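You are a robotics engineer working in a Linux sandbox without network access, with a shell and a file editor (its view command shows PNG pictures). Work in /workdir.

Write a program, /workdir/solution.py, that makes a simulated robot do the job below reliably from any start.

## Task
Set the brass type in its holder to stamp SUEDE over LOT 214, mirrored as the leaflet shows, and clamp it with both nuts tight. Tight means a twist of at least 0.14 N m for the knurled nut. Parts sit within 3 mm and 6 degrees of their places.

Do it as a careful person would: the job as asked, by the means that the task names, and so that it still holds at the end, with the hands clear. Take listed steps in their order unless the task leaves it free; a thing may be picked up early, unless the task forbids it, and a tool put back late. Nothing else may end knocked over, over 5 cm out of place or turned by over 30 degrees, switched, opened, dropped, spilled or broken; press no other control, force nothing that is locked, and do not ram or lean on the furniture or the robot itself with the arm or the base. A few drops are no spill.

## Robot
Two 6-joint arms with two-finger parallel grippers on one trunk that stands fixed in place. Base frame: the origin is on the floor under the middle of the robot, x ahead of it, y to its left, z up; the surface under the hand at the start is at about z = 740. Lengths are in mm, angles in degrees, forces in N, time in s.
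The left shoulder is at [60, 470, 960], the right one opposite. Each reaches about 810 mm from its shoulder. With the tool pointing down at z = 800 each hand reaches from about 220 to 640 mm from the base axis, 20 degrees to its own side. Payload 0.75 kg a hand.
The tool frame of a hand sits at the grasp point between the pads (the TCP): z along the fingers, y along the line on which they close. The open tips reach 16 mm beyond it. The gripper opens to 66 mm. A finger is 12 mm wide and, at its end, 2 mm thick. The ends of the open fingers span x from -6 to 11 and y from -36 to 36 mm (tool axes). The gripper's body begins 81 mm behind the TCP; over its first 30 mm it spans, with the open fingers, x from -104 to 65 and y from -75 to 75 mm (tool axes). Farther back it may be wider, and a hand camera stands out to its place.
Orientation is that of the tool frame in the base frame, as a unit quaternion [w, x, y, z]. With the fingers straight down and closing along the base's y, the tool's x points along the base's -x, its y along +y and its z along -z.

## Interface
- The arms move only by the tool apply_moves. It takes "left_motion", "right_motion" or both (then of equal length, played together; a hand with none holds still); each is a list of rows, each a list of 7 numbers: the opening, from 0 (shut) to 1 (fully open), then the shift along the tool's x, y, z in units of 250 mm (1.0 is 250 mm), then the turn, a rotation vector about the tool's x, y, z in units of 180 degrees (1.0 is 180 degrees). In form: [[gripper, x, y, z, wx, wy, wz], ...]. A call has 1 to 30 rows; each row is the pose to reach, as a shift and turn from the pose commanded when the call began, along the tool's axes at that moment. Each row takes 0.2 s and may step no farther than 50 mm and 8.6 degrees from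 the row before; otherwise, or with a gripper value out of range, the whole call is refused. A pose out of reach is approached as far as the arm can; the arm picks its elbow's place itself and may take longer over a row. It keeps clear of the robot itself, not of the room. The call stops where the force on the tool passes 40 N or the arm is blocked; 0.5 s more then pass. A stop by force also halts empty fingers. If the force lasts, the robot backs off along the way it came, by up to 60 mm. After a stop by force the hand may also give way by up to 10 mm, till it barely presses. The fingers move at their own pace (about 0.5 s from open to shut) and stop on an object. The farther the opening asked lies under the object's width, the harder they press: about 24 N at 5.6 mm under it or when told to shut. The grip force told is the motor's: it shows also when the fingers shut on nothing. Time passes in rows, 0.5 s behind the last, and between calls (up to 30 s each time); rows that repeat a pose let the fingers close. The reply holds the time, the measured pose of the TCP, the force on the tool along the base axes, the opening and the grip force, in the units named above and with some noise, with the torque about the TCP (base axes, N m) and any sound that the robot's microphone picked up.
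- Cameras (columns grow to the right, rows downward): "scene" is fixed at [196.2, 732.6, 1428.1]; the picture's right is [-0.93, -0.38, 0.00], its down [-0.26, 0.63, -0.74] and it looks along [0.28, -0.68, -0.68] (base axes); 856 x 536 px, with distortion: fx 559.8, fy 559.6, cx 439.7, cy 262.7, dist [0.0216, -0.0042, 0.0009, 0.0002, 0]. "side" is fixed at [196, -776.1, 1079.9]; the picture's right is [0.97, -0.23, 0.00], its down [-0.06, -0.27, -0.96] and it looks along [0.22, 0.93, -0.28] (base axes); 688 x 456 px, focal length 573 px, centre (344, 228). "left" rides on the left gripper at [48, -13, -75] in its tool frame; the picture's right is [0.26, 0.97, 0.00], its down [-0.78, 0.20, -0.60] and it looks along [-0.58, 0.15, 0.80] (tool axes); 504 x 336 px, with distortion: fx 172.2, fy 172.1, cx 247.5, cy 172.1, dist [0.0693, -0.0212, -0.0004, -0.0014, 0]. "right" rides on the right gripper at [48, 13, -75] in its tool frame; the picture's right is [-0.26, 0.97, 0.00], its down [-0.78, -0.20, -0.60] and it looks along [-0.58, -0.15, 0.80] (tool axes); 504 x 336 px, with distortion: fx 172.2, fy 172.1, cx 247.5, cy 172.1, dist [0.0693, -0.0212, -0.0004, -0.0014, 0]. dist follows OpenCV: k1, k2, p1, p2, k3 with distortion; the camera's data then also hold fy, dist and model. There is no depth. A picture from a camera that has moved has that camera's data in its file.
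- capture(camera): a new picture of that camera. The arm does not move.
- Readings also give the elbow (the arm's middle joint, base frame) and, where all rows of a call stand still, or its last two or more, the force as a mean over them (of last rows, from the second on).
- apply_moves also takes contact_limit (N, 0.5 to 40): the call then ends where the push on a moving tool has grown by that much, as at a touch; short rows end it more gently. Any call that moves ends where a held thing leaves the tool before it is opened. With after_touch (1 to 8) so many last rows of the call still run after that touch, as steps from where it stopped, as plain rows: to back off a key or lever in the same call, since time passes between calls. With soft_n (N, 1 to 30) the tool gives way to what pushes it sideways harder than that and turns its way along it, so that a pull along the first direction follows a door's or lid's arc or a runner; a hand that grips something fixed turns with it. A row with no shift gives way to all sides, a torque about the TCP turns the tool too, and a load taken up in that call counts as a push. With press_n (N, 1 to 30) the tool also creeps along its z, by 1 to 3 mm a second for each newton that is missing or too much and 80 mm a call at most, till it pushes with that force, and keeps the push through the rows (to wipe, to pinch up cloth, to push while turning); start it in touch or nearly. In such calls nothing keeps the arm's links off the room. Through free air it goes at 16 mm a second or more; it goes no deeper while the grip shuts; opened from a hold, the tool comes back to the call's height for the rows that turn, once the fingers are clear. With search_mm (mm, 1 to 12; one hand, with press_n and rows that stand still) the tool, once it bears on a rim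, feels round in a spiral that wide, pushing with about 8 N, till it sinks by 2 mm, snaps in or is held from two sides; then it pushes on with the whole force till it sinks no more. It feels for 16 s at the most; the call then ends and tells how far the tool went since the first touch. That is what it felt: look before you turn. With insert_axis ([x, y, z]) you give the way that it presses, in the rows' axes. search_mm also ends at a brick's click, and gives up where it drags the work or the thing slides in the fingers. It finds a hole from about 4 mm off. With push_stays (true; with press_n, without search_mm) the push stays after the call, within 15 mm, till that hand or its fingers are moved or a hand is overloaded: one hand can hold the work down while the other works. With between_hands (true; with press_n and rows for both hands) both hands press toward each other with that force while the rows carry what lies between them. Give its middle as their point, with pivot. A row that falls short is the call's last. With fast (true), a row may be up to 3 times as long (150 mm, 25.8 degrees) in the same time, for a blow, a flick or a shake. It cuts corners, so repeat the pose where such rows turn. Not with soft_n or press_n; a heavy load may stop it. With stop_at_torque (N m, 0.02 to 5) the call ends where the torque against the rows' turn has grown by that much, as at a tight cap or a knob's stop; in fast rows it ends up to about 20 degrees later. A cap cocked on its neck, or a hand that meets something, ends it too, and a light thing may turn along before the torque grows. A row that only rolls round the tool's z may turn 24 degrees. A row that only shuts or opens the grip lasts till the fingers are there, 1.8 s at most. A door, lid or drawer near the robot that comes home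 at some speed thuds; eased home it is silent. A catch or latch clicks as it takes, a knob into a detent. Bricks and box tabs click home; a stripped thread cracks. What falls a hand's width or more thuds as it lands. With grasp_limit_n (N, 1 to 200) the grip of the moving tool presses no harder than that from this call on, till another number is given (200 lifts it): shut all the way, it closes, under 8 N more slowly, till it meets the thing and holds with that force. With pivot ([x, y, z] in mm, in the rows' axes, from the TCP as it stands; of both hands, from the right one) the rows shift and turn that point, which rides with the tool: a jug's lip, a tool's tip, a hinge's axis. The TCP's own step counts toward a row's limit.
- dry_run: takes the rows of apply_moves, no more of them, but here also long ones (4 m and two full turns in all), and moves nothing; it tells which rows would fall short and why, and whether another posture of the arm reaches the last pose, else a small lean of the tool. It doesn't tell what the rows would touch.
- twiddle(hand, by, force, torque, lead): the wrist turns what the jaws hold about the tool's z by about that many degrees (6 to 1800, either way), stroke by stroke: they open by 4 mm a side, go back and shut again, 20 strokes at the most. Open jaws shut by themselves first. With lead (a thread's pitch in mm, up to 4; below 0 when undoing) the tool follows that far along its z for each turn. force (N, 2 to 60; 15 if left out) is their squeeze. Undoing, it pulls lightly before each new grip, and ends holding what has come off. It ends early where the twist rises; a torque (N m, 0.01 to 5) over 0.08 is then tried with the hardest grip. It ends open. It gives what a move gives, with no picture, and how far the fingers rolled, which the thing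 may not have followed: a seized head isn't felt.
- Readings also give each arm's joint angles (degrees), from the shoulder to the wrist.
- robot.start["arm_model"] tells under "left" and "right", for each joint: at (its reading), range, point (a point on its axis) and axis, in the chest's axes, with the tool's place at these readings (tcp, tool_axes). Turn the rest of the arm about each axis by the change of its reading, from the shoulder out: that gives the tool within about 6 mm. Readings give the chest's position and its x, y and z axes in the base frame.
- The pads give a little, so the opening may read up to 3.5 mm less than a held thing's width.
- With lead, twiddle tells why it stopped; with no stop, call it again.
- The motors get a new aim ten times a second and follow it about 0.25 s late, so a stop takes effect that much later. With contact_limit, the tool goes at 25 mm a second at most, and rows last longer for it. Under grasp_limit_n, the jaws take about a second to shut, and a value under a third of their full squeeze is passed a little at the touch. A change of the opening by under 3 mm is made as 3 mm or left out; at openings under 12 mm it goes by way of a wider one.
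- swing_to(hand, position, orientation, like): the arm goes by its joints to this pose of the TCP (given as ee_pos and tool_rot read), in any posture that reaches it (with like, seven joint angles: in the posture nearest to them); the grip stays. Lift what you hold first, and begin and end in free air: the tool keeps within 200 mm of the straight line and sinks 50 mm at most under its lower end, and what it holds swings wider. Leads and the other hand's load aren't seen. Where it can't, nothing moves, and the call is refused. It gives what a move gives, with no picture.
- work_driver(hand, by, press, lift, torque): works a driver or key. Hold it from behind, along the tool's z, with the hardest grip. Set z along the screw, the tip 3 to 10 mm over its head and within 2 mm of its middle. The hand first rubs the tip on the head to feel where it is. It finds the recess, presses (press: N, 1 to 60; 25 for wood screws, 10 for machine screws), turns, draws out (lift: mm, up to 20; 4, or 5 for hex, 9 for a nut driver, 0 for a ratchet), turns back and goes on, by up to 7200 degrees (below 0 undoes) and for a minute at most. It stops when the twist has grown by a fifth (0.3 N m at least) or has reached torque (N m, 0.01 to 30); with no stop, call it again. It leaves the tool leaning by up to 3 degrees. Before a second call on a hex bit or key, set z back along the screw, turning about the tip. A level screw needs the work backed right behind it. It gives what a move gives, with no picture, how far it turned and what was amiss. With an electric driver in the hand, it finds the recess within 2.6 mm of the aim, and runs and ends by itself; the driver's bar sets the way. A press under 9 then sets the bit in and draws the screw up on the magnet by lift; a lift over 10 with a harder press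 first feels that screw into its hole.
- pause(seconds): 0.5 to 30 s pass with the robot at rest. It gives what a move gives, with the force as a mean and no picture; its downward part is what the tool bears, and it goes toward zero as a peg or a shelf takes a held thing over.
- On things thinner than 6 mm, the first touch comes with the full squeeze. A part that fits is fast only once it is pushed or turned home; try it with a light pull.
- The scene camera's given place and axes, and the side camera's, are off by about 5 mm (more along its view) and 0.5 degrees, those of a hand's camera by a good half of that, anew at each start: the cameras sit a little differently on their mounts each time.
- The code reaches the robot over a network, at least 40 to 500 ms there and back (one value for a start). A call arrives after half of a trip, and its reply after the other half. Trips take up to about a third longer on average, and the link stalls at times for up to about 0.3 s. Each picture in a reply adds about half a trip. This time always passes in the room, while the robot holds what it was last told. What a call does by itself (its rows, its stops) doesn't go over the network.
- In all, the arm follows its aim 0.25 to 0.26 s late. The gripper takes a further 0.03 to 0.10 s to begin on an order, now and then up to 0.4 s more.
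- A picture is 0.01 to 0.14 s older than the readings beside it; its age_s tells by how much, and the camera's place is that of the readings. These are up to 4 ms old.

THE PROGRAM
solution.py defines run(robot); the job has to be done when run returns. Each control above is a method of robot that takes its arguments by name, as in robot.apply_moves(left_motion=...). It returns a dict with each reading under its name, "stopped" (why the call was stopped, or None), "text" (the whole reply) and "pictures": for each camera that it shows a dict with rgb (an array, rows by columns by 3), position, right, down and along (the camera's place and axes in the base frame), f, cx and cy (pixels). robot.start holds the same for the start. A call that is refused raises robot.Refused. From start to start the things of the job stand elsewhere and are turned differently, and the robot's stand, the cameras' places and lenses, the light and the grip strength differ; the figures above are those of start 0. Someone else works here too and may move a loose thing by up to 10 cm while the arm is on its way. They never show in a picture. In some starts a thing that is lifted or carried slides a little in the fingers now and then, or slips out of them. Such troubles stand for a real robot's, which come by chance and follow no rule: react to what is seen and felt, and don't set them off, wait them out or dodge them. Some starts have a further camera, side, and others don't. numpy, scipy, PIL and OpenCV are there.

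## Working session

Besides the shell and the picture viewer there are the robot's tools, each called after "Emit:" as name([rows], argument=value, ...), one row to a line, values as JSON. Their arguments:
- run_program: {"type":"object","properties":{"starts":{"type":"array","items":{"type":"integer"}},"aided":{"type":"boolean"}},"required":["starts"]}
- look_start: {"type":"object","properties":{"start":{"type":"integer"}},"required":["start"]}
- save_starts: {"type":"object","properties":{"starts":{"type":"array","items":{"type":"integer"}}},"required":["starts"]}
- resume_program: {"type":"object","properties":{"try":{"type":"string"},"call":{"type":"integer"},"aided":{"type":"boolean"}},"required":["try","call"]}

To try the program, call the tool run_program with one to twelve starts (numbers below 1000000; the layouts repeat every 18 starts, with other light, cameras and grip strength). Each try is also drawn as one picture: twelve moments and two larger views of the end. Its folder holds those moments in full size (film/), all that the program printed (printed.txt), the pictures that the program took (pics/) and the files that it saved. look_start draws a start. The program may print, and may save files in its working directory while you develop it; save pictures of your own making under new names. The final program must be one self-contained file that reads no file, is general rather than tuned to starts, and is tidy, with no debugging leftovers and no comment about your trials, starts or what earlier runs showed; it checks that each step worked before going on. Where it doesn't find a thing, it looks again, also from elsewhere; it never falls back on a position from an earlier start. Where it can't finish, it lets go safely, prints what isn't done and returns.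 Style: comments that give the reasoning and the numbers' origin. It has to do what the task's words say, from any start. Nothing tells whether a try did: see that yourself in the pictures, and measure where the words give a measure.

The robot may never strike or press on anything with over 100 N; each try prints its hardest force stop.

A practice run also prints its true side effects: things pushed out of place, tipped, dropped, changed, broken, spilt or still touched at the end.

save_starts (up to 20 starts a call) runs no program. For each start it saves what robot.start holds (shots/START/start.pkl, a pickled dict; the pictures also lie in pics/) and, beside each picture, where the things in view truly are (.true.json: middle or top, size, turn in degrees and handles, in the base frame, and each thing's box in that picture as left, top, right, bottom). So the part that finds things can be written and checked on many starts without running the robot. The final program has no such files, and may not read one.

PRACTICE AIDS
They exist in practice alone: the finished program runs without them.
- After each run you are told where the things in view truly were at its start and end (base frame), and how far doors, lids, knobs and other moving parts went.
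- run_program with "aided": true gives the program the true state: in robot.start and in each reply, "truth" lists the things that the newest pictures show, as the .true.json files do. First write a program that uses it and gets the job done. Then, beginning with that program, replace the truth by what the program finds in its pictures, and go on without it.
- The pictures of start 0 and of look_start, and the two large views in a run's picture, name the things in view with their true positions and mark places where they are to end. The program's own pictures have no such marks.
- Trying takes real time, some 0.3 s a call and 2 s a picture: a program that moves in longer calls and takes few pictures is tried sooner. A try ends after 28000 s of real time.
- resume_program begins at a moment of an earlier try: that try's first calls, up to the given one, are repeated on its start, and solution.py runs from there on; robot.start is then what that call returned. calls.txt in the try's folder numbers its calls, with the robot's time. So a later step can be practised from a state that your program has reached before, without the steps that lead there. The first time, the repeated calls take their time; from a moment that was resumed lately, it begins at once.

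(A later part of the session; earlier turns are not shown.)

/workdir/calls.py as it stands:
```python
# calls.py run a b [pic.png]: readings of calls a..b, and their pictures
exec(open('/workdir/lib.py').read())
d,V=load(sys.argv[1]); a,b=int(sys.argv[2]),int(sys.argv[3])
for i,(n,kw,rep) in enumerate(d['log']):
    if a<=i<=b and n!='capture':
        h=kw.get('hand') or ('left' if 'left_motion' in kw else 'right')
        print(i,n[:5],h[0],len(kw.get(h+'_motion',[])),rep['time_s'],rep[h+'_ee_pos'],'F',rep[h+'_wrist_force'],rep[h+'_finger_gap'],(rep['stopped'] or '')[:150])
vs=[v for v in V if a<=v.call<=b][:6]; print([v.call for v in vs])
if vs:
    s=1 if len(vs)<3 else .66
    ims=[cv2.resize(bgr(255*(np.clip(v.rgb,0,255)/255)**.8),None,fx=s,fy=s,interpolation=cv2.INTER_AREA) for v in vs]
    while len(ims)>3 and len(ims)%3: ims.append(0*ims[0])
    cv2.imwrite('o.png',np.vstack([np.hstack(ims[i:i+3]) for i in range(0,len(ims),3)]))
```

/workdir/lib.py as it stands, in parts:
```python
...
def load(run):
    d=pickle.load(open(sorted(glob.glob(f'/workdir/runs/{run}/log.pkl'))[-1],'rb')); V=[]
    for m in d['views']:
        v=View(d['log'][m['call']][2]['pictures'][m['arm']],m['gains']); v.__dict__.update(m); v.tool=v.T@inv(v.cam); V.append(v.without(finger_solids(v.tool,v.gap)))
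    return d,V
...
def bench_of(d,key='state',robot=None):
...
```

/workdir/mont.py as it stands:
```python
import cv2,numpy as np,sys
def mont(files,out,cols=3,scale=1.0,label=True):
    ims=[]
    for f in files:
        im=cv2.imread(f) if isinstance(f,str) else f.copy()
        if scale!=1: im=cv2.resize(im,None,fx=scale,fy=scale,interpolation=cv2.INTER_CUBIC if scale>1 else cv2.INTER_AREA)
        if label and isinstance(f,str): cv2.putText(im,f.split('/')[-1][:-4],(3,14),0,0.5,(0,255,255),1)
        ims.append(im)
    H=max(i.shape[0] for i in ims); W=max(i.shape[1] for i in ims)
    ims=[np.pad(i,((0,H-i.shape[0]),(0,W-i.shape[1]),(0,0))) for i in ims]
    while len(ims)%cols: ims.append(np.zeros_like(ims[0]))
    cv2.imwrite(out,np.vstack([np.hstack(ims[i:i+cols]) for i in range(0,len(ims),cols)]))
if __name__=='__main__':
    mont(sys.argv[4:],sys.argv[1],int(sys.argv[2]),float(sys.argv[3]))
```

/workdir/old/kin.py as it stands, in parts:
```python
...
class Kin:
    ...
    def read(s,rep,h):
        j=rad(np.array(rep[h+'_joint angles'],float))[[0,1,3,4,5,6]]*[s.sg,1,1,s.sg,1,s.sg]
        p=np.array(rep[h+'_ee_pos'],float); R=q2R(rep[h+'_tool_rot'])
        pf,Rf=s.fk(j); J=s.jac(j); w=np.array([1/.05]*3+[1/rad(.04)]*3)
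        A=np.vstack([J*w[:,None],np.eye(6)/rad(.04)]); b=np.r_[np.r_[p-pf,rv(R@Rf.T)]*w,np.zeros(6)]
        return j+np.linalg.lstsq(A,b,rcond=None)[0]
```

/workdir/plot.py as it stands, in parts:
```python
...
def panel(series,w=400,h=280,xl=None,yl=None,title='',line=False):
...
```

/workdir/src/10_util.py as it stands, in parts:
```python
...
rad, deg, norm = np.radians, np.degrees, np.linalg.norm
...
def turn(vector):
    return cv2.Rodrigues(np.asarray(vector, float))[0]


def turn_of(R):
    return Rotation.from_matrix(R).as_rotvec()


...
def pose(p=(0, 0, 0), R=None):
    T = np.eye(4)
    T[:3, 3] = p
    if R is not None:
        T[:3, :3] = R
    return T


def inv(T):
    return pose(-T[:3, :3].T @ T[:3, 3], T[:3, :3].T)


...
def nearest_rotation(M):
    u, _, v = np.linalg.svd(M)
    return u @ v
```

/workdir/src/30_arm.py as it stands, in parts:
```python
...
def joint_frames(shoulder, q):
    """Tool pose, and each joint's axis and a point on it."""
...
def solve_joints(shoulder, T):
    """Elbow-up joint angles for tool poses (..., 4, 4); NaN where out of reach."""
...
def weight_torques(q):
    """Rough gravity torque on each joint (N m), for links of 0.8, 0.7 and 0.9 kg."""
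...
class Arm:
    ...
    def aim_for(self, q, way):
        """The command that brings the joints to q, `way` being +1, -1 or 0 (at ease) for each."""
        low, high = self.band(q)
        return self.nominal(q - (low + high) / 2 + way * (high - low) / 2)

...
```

View /workdir/runs/018_start4/film.png

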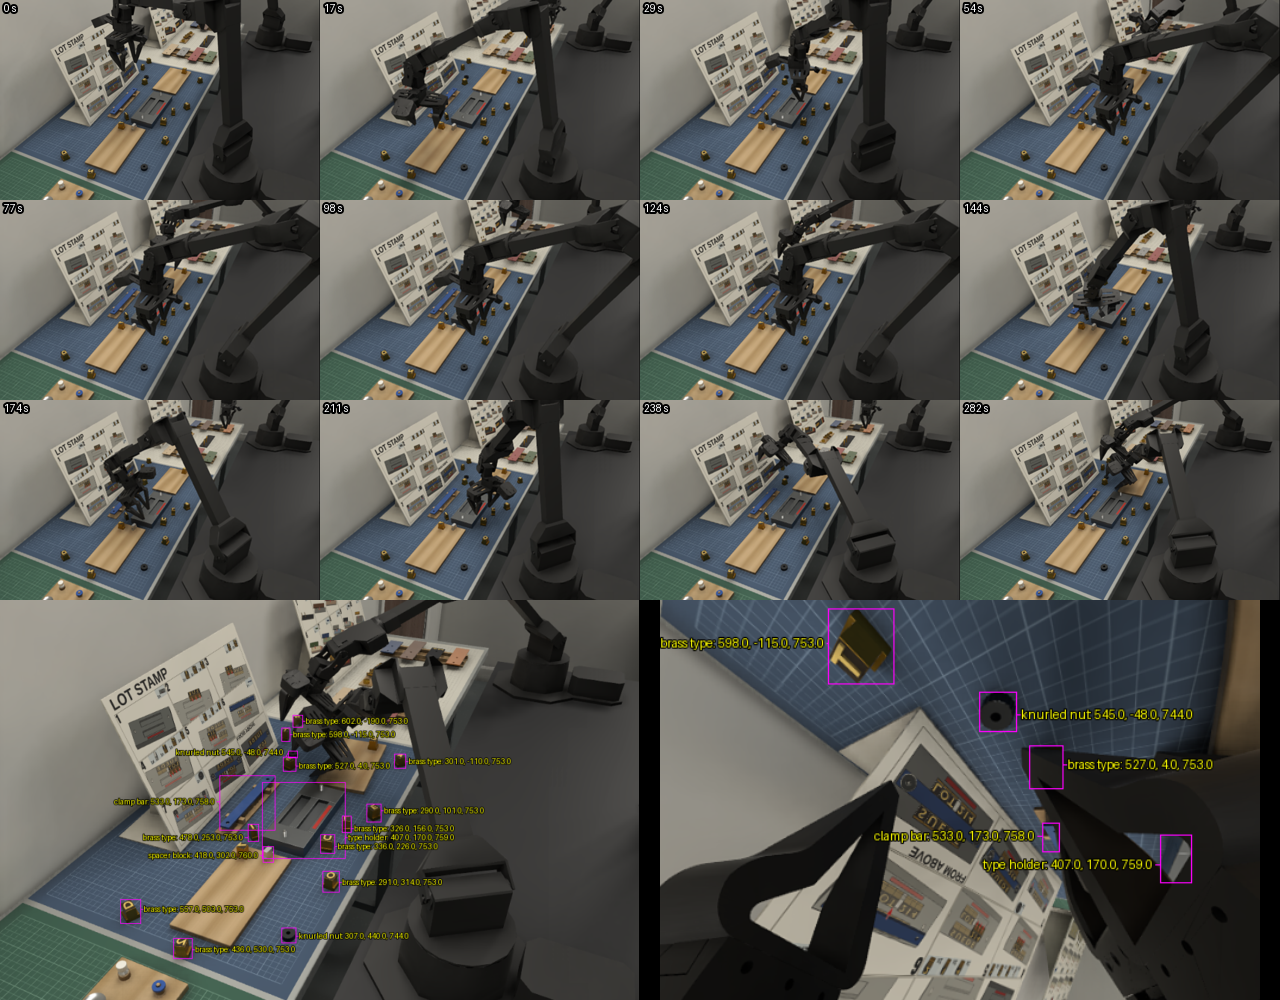

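```bash
cd /workdir && cat > m20.py <<'EOF'
exec(open('/workdir/lib.py').read())
d,V=load('018_start4')
F={f['call']:f for f in d['dump']['follow']}
for i in range(88,101):
    n,kw,rep=d['log'][i]
    if n!='capture':
        print(i,len(kw.get('left_motion',[])),rep['time_s'],rep['left_ee_pos'],rep['left_joint angles'],rep['stopped'],[l[:230] for l in rep['text'].split('\n') if not l.startswith(('left_','right_','chest','time_s','truth','left joints','right joints'))])
        if i in F: print('    want',deg(F[i]['path'][-1]),'err',deg(F[i]['q']-F[i]['path'][-1]))
f=F[96] if 96 in F else F[95]
print(deg(f['path'][::3]))
EOF
python3 m20.py
```

```text
89 16 228.7 [580.2, 27.8, 838.7] [47.8, 69.9, 0.0, 21.2, -28.7, 67.1, 120.8] None []
    want [ -50.85   63.98   35.58   30.07   60.38 -125.3 ] err [  3.04   5.93 -14.4   -1.33   6.68   4.5 ]
91 19 230.2 [585.5, 32.2, 844.4] [47.3, 69.8, 0.0, 20.5, -28.8, 67.3, 120.6] None ['left hand out of reach, approached as far as the arm can: row 1 (row 1: joint 2 at its end (1 is at the shoulder); short by 35.0 mm and 2.0 degrees)']
    want [-48.56  55.15  54.94  26.89  41.83 -28.64] err [  1.29  14.63 -34.43   1.95  25.52 -92.  ]
93 28 233.3 [570.4, 67.6, 823.6] [45.5, 63.0, 0.0, 35.7, -26.7, 66.5, 175.7] None ['left hand out of reach, approached as far as the arm can: row 8 (row 8: joint 6 at its end (1 is at the shoulder); short by 4.0 mm and 6.0 degrees)']
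    want [-53.73  64.11  39.36  38.44  56.74 -84.99] err [  8.19  -1.1   -3.64 -11.72   9.77 -90.68]
95 30 234.9 [572.0, 66.5, 832.0] [45.4, 62.9, 0.0, 34.4, -26.1, 67.5, 175.4] None ['left hand out of reach, approached as far as the arm can: row 1 (row 1: joint 6 at its end (1 is at the shoulder); short by 6.0 mm and 8.0 degrees)']
96 10 237.7 [585.4, 60.2, 852.0] [46.9, 68.9, 0.0, 20.9, -32.6, 73.6, 141.7] None []
    want [-46.99  49.56  66.18  -1.73  24.27 -16.17] err [   0.12   19.36  -45.28   34.34   49.33 -125.59]
98 30 239.5 [579.0, 63.5, 855.1] [47.0, 69.7, 0.0, 18.2, -31.5, 77.4, 148.3] None ['left hand out of reach, approached as far as the arm can: row 2 (row 2: joint 2 at its end (1 is at the shoulder); short by 6.0 mm and 8.0 degrees)']
99 9 242.2 [486.1, 10.7, 772.0] [56.6, 58.6, 0.0, 57.8, -41.8, 50.6, 153.8] None []
    want [ -9.94 -22.45 138.13  -2.01  63.83 -13.47] err [ -46.66   81.09  -80.31   43.79  -13.24 -140.33]
100 0 248.0 [484.7, 11.1, 772.1] [56.7, 58.4, 0.0, 58.4, -42.0, 50.4, 153.8] None []
    want [ 34.58  51.39  56.09   0.02  42.59 124.95] err [ 0.02 -0.01  0.2   0.28 -0.07 -0.14]
[[ -45.46   62.35   37.13   25.25   64.68 -168.51]
 [ -45.67   60.6    41.09   21.58   59.17 -147.73]
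 [ -45.88   58.86   45.05   17.9    53.66 -126.96]
 [ -46.09   57.12   49.01   14.22   48.15 -106.19]
 [ -46.3    55.37   52.97   10.54   42.64  -85.41]
 [ -46.5    53.63   56.94    6.86   37.13  -64.64]
 [ -46.71   51.88   60.9     3.18   31.62  -43.87]
 [ -46.92   50.14   64.86   -0.5    26.11  -23.09]]
```

```bash
cd /workdir && cat > m20.py <<'EOF'
exec(open('/workdir/lib.py').read())
import re
for run in sorted(glob.glob('runs/01[5-8]*')):
  d,V=load(run[5:])
  F={f['call']:f for f in d['dump'].get('follow',[])}
  for i,(n,kw,rep) in enumerate(d['log']):
    t=[l[:200] for l in rep['text'].split('\n') if 'reach' in l or 'short' in l]
    if t:
        h='left' if 'left_motion' in kw else 'right'
        print(run,i,len(kw.get(h+'_motion',[])),rep[h+'_joint angles'],t)
        f=F.get(i) or F.get(i+1); print(deg(f['q0']),deg(f['path'][[0,1,2,-1]]),len(f['path']),deg(f['bias']))
        break
  E=np.array([deg(f['q']-f['path'][-1]) for f in F.values() if f['free']])
  if len(E): print(run,[c for c,f in F.items() if abs(deg(f['q']-f['path'][-1])).max()>1.2][:8])
EOF
python3 m20.py
```

```text
runs/016_start0 132 5 [68.2, 39.6, 0.0, 89.2, -20.6, 46.8, -98.4] ["right hand out of reach, approached as far as the arm can: row 5 (row 5: the arm would meet the robot's body; short by 4.0 mm and 0.0 degrees)"]Traceback (most recent call last):
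  File "/workdir/m20.py", line 11, in <module>
    f=F.get(i) or F.get(i+1); print(deg(f['q0']),deg(f['path'][[0,1,2,-1]]),len(f['path']),deg(f['bias']))
                                        ~^^^^^^
TypeError: 'NoneType' object is not subscriptable
```

```bash
cd /workdir && sed -i "s/f=F.get(i) or F.get(i+1); print/f=F.get(i) or F.get(i+1); f and print/; s/^        break/        if 'start4' in run: break/" m20.py && python3 m20.py; python3 - <<'EOF'
import pickle
d=pickle.load(open('/workdir/runs/016_start0/log.pkl','rb'))
print(d['log'][132][2]['text'][:1500])
EOF
```

```text
runs/016_start0 132 5 [68.2, 39.6, 0.0, 89.2, -20.6, 46.8, -98.4] ["right hand out of reach, approached as far as the arm can: row 5 (row 5: the arm would meet the robot's body; short by 4.0 mm and 0.0 degrees)"]
runs/016_start0 133 7 [68.2, 40.2, 0.0, 89.0, -20.8, 46.4, -98.1] ["right hand out of reach, approached as far as the arm can: row 4 (row 4: the arm would meet the robot's body; short by 3.0 mm and 0.0 degrees)"]
runs/017_start0 []
runs/018_start0 [104, 143]
runs/018_start4 76 15 [39.8, -7.1, 0.0, 155.6, -37.4, 34.2, -160.0] ["left hand out of reach, approached as far as the arm can: row 11 (row 11: the arm would meet the robot's body; short by 4.0 mm and 4.0 degrees)"]
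[-27.87  15.79 128.38  18.59  64.43 134.96] [[-30.52  10.72 134.4   22.71  57.81 140.53]
 [-33.17   5.66 140.42  26.83  51.19 146.09]
 [-35.81   0.6  146.43  30.96  44.57 151.65]
 [-41.11  -9.53 158.47  39.2   31.34 162.77]] 6 [[ 0.32  0.18 -0.25 -0.44  0.21 -0.18]
 [ 0.5   0.39 -0.03 -0.34  0.44  0.01]]
runs/018_start4 [76, 79, 81, 83, 85, 87, 89, 91]
runs/018_start7 []
time_s: 308.8
left_ee_pos: [269.3, 381.7, 929.3]
left_tool_rot: [0.002, 0.034, 0.999, -0.001]
left_wrist_force: [3.2, -1.4, -1.3]
left_moment: [0.0, 0.05, 0.04]
left_finger_gap: 65.9
left_grip_force: 0.0
left_joint angles: [22.9, -19.2, 0.0, 135.7, 0.0, 63.3, 18.9]
left_elbow: [21.2, 486.1, 1263.1]
right_ee_pos: [290.4, -32.6, 773.0]
right_tool_rot: [-0.001, 0.99, 0.001, 0.14]
right_wrist_force: [0.9, 1.8, 3.9]
right_moment: [-0.32, 0.15, -0.17]
right_finger_gap: 15.2
right_grip_force: 24.7
right_joint angles: [68.2, 39.6, 0.0, 89.2, -20.6, 46.8, -98.4]
right_elbow: [148.0, -250.0, 1153.0]
right hand out of reach, approached as far as the arm can: row 5 (row 5: the arm would meet the robot's body; short by 4.0 mm and 0.0 degrees)
right joints allow a turn about the tool's z of: [270.0, -70.0]
chest position: [0.1, -0.0, 960.0]
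chest axes: [[1.0, 0.0, 0.0], [0.0, 1.0, 0.0], [0.0, 0.0, 1.0]]
```

```bash
cd /workdir
cat > m21.py <<'EOF'
exec(open('/workdir/lib.py').read())
from plot import *
rows=[]
for run in ('018_start7','018_start0'):
    d=pickle.load(open(f'runs/{run}/log.pkl','rb'))
    for f in d['dump']['follow']:
        rep=d['log'][f['call']][2]; h=f['arm']
        T,ax,pt=joint_frames(f['shoulder'],f['q'])
        tau=np.cross(ax,T[:3,3]-pt)@np.array(rep[h+'_wrist_force'])/1000+ax@np.array(rep[h+'_moment'])
        aim=solve_joints(f['shoulder'],f['cmd'])
        if f['free'] and abs(deg(f['q']-f['path'][-1])).max()<1.5: rows.append((deg(f['q']-aim),tau,weight_torques(f['q']),deg(f['q']-f['path'][-1]),deg(f['path'][-1]-f['q0']),[f['ease']]*6,[f['call']]*6,[h=='left']*6))
A=np.array(rows,float); print(A.shape)
for j in range(6):
    M=np.c_[A[:,1,j],A[:,2,j],np.ones(len(A))]; c=np.linalg.lstsq(M,A[:,0,j],rcond=None)[0]
    small=abs(A[:,4,j])<.6
    print(j,'dev=',c,'resid',(A[:,0,j]-M@c).std().round(3),'tau sd',A[:,1,j].std().round(2),'err small/large',A[small,3,j].std().round(2),A[~small,3,j].std().round(2))
n=len(A)
for r in A[(A[:,6,0]>=77)&(A[:,6,0]<=83)][-6:]: print(r[6,0],'dev',r[0],'tau',r[1],'g',r[2][1:3])
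EOF
python3 m21.py; cat plot.py
```

```text
(255, 8, 6)
0 dev= [ 0.06  0.   -0.  ] resid 0.127 tau sd 0.45 err small/large 0.06 0.15
1 dev= [0.15 0.07 0.7 ] resid 0.562 tau sd 1.56 err small/large 0.12 0.21
2 dev= [0.08 0.02 0.24] resid 0.289 tau sd 2.82 err small/large 0.21 0.3
3 dev= [-0.01  0.94 -0.  ] resid 0.16 tau sd 0.18 err small/large 0.11 0.19
4 dev= [-0.    0.53  0.06] resid 0.245 tau sd 1.64 err small/large 0.18 0.24
5 dev= [1.51 0.   0.01] resid 0.246 tau sd 0.05 err small/large 0.2 0.28
77.0 dev [ 0.07  1.66  0.49 -0.1   0.07 -0.07] tau [-0.28  0.14 -0.68  0.   -0.74  0.02] g [8.88 3.59]
79.0 dev [0.07 0.66 0.39 0.05 0.52 0.34] tau [-0.07  2.23  5.97 -0.25  4.52 -0.03] g [8.9  3.54]
80.0 dev [ 0.02  2.    0.02 -0.14 -0.    0.11] tau [-0.22 -1.02 -3.    0.05 -2.09  0.  ] g [9.03 3.51]
81.0 dev [ 0.03  1.85 -0.04 -0.11  0.42  0.17] tau [0.35 3.25 4.95 0.08 2.92 0.01] g [9.02 3.5 ]
82.0 dev [ 0.06  1.91 -0.07  0.    0.25 -0.18] tau [-0.12  1.47  0.91 -0.17  0.02 -0.03] g [9.02 3.5 ]
83.0 dev [ 0.05  1.91  0.95 -0.15 -0.03  0.42] tau [0.18 3.81 4.36 0.03 2.09 0.04] g [8.98 3.47]
import cv2,numpy as np
COL=[(200,0,0),(0,0,220),(0,150,0),(0,150,220),(180,0,180),(100,100,100),(180,160,0)]
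def panel(series,w=400,h=280,xl=None,yl=None,title='',line=False):
    im=np.full((h,w,3),255,np.uint8)
    X=np.concatenate([s[0] for s in series]);Y=np.concatenate([s[1] for s in series])
    xl=xl or (X.min(),X.max()); yl=yl or (Y.min(),Y.max())
    f=lambda x,y:(int(30+(x-xl[0])/(xl[1]-xl[0])*(w-35)),int(h-15-(y-yl[0])/(yl[1]-yl[0])*(h-30)))
    for ax,l in ((0,xl),(1,yl)):
        r=(l[1]-l[0])/5; e=10**np.floor(np.log10(r)); st=e*min([1,2,5,10],key=lambda a:abs(a*e-r))
        for t in np.arange(np.ceil(l[0]/st),l[1]/st)*st:
            a,b=(f(t,yl[0]),f(t,yl[1])) if ax==0 else (f(xl[0],t),f(xl[1],t))
            cv2.line(im,a,b,(150,)*3 if abs(t)<1e-9 else (225,)*3); cv2.putText(im,'%g'%round(t,6),(a[0]-8,h-3) if ax==0 else (0,a[1]+4),0,.35,(0,0,0))
    for i,(x,y) in enumerate(series):
        for j,(a,b) in enumerate(zip(x,y)):
            cv2.circle(im,f(a,b),2,COL[i%7],-1)
            if line and j: cv2.line(im,f(x[j-1],y[j-1]),f(a,b),COL[i%7])
    cv2.putText(im,title,(35,11),0,.4,(0,0,0)); return im
```

```bash
cd /workdir && head -c 600 runs/018_start7/calls.txt; cat > m21.py <<'EOF'
exec(open('/workdir/lib.py').read())
from plot import *
rows=[]
for run in ('018_start7','018_start0'):
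    d=pickle.load(open(f'runs/{run}/log.pkl','rb')); last={}
    for f in d['dump']['follow']:
        h=f['arm']; b=last.get(h,0*f['bias']); last[h]=f['bias']
        if f['free'] and abs(deg(f['q']-f['path'][-1])).max()<1.5:
            w=f['path'][-1]-f['q0']; rows.append((deg(w),deg(f['q']-f['path'][-1]),deg(np.where(w>0,b[0],b[1])),[f['call']]*6,deg(f['q']-f['q0'])))
A=np.array(rows)
P=[]
for j in (1,2,4):
    P.append(panel([(A[:,0,j].clip(-4,4),A[:,1,j])],w=330,h=240,title=f'j{j} err vs want',yl=(-1,1)))
Q=[]
for j in (1,2,4):
    k=abs(A[:,0,j])>1; pos=A[:,0,j]>0
    Q.append(panel([(A[k&s,3,j],(A[:,1,j]+A[:,2,j])[k&s]) for s in (pos,~pos)],w=330,h=240,title=f'j{j} err+bias vs call',yl=(-1.2,1.2)))
cv2.imwrite('o.png',np.vstack([np.hstack(P),np.hstack(Q)]))
k=(abs(A[:,0,1:3])>1).all(1); print(np.corrcoef(A[k,1].T))
k=(abs(A[:,0,1:3])<.6).all(1); print(np.corrcoef(A[k,1].T))
EOF
python3 m21.py
```

```text
1 0.9 s swing_to
2 1.7 s swing_to
3 4.9 s apply_moves
4 7.5 s apply_moves
5 7.6 s capture
6 10.6 s apply_moves
7 10.7 s capture
8 14.7 s apply_moves
9 14.8 s capture
10 19.1 s apply_moves
11 19.2 s capture
12 21.4 s apply_moves
13 21.5 s capture
14 25.5 s apply_moves
15 25.6 s capture
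16 27.6 s apply_moves
17 27.7 s capture
18 32.8 s apply_moves
19 33.0 s capture
20 36.1 s apply_moves
21 36.2 s capture
22 42.0 s apply_moves
23 44.8 s apply_moves
24 45.0 s capture
25 47.5 s apply_moves
26 47.6 s capture
27 51.8 s apply_moves
28 51.9 s capture
29 56.2 s apply_moves
30 56.4 s capture
31 58.6 s ap[[ 1.    0.16 -0.11 -0.3   0.01  0.58]
 [ 0.16  1.   -0.61 -0.01  0.15  0.08]
 [-0.11 -0.61  1.    0.   -0.68 -0.05]
 [-0.3  -0.01  0.    1.    0.09 -0.67]
 [ 0.01  0.15 -0.68  0.09  1.   -0.03]
 [ 0.58  0.08 -0.05 -0.67 -0.03  1.  ]]
[[ 1.    0.18 -0.02 -0.28 -0.02  0.5 ]
 [ 0.18  1.   -0.33 -0.23  0.21  0.22]
 [-0.02 -0.33  1.    0.05 -0.6   0.12]
 [-0.28 -0.23  0.05  1.   -0.01 -0.61]
 [-0.02  0.21 -0.6  -0.01  1.   -0.04]
 [ 0.5   0.22  0.12 -0.61 -0.04  1.  ]]
```

View /workdir/o.png

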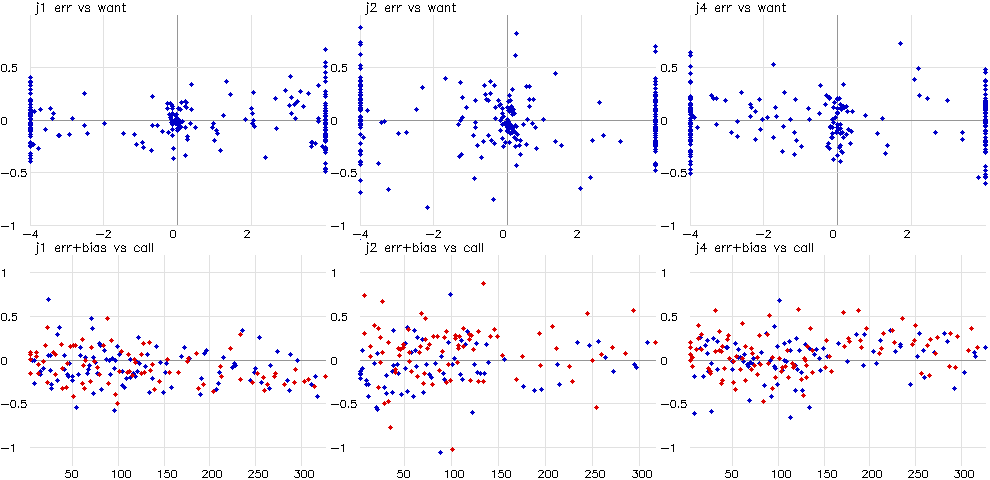

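```bash
cd /workdir && cat > m22.py <<'EOF'
exec(open('/workdir/lib.py').read())
R_=Rotation
S=[]
for run in ('018_start7','018_start0'):
    d=pickle.load(open(f'runs/{run}/log.pkl','rb')); b=bench_of(d)
    for f in d['dump']['follow']:
        h=f['arm']; arm=b.arms[h=='right']; n,kw,rep=d['log'][f['call']]
        w=f['path'][-1]-f['q0']; lastw=f['path'][-1]-(f['path'][-3] if len(f['path'])>2 else f['q0'])
        if not(f['free'] and abs(deg(f['q']-f['path'][-1])).max()<1.5 and (abs(deg(w))>.7).sum()>=5 and (w*lastw>0).all()): continue
        rows=np.array(kw[h+'_motion']); k=-2 if f['ease'] else -1
        if len(rows)<3: continue
        P=lambda r: pose(r[1:4]*250,turn(r[4:]*np.pi))
        C0=f['cmd']@inv(P(rows[-1])); C=C0@P(rows[k])
        arm.bias[:]=0; A=arm.aim_for(f['q'],np.sign(w))
        S.append((C0,C,A,rows[k],len(rows),f['call']))
print(len(S))
E=np.array([deg(turn_of(A[:3,:3]@C[:3,:3].T)) for C0,C,A,*_ in S]); D=np.array([(A-C)[:3,3] for C0,C,A,*_ in S])
print('rot sd',E.std(0),'pos sd',D.std(0),'lag1',[np.corrcoef(E[1:,i],E[:-1,i])[0,1].round(2) for i in range(3)])
def test(name,fn):
    Pd=np.array([deg(turn_of(fn(*s)@s[1][:3,:3].T)) for s in S]); print(name,'sd',Pd.std().round(2),'corr',np.corrcoef(Pd.ravel(),(E-E.mean(0)).ravel())[0,1].round(2))
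rq=lambda v,s:np.round(v/s)*s
for s in (.005,.01,.02): test(f'quat{s}',lambda C0,C,*_:R_.from_quat(rq(R_.from_matrix(C[:3,:3]).as_quat(),s)).as_matrix())
for s in (.5,1): test(f'euler{s}',lambda C0,C,*_:R_.from_euler('xyz',rq(R_.from_matrix(C[:3,:3]).as_euler('xyz',True),s),True).as_matrix())
for s in (.01,.02): test(f'rotvec{s}',lambda C0,C,*_:turn(rq(turn_of(C[:3,:3]),s)))
for s in (.01,.02): test(f'matrix{s}',lambda C0,C,*_:nearest_rotation(rq(C[:3,:3],s)))
for s in (.002,1/256,.005,2/255,.01): test(f'rel{s:.4f}',lambda C0,C,A,r,*_:C0[:3,:3]@turn(rq(r[4:],s)*np.pi))
V=np.array([deg(turn_of(C[:3,:3]@C0[:3,:3].T)) for C0,C,*_ in S]); print('with motion',np.corrcoef(np.sign(V).ravel(),E.ravel())[0,1])
print(np.percentile(norm(E-E.mean(0),axis=1),[10,25,50,75,90,100]))
EOF
python3 m22.py
```

```text
106
rot sd [0.21 0.27 0.16] pos sd [1.07 0.9  2.52] lag1 [np.float64(0.04), np.float64(-0.25), np.float64(-0.19)]
quat0.005 sd 0.16 corr 0.01
quat0.01 sd 0.33 corr 0.02
quat0.02 sd 0.65 corr -0.03
euler0.5 sd 0.15 corr -0.04
euler1 sd 0.29 corr 0.04
rotvec0.01 sd 0.13 corr 0.02
rotvec0.02 sd 0.26 corr 0.02
matrix0.01 sd 0.13 corr -0.08
matrix0.02 sd 0.27 corr 0.03
rel0.0020 sd 0.1 corr -0.02
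rel0.0039 sd 0.2 corr 0.02
rel0.0050 sd 0.24 corr -0.06
rel0.0078 sd 0.39 corr 0.09
rel0.0100 sd 0.5 corr 0.07
with motion -0.1073245422247737
[0.1  0.19 0.26 0.34 0.48 1.42]
```

```bash
cd /workdir && wc -l src/*.py *.py && cat build.sh
```

```text
    93 src/10_util.py
   199 src/20_camera.py
    42 src/25_hand.py
   271 src/30_arm.py
   173 src/40_shapes.py
    56 src/45_fit.py
   203 src/50_find.py
    83 src/55_layout.py
   278 src/60_bench.py
   161 src/65_plan.py
   131 src/70_handle.py
    78 src/80_job.py
    39 src/dev.py
    13 calls.py
    37 exp1.py
    29 exp2.py
    35 exp3.py
    43 exp4.py
    25 exp5.py
     5 exp6.py
    38 exp7.py
    46 exp8.py
    33 explib.py
    71 lib.py
    24 m1.py
    32 m10.py
     7 m11.py
     6 m12.py
    14 m13.py
    26 m14.py
    20 m15.py
    12 m16.py
    12 m17.py
     9 m18.py
     6 m19.py
    18 m2.py
    14 m20.py
    20 m21.py
    28 m22.py
    10 m3.py
    11 m4.py
    17 m5.py
    10 m6.py
    17 m7.py
    10 m8.py
    14 m9.py
    14 mont.py
    17 plot.py
  1886 solution.py
    12 survey.py
  4448 total
#!/bin/bash
# build.sh [exp.py ...]: development build; build.sh final: the plain program
cd /workdir
if [ "$1" = final ]; then cat src/[0-9]*.py > solution.py; else cat src/[0-9]*.py src/dev.py "$@" > solution.py; fi
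python3 -m py_compile solution.py
```

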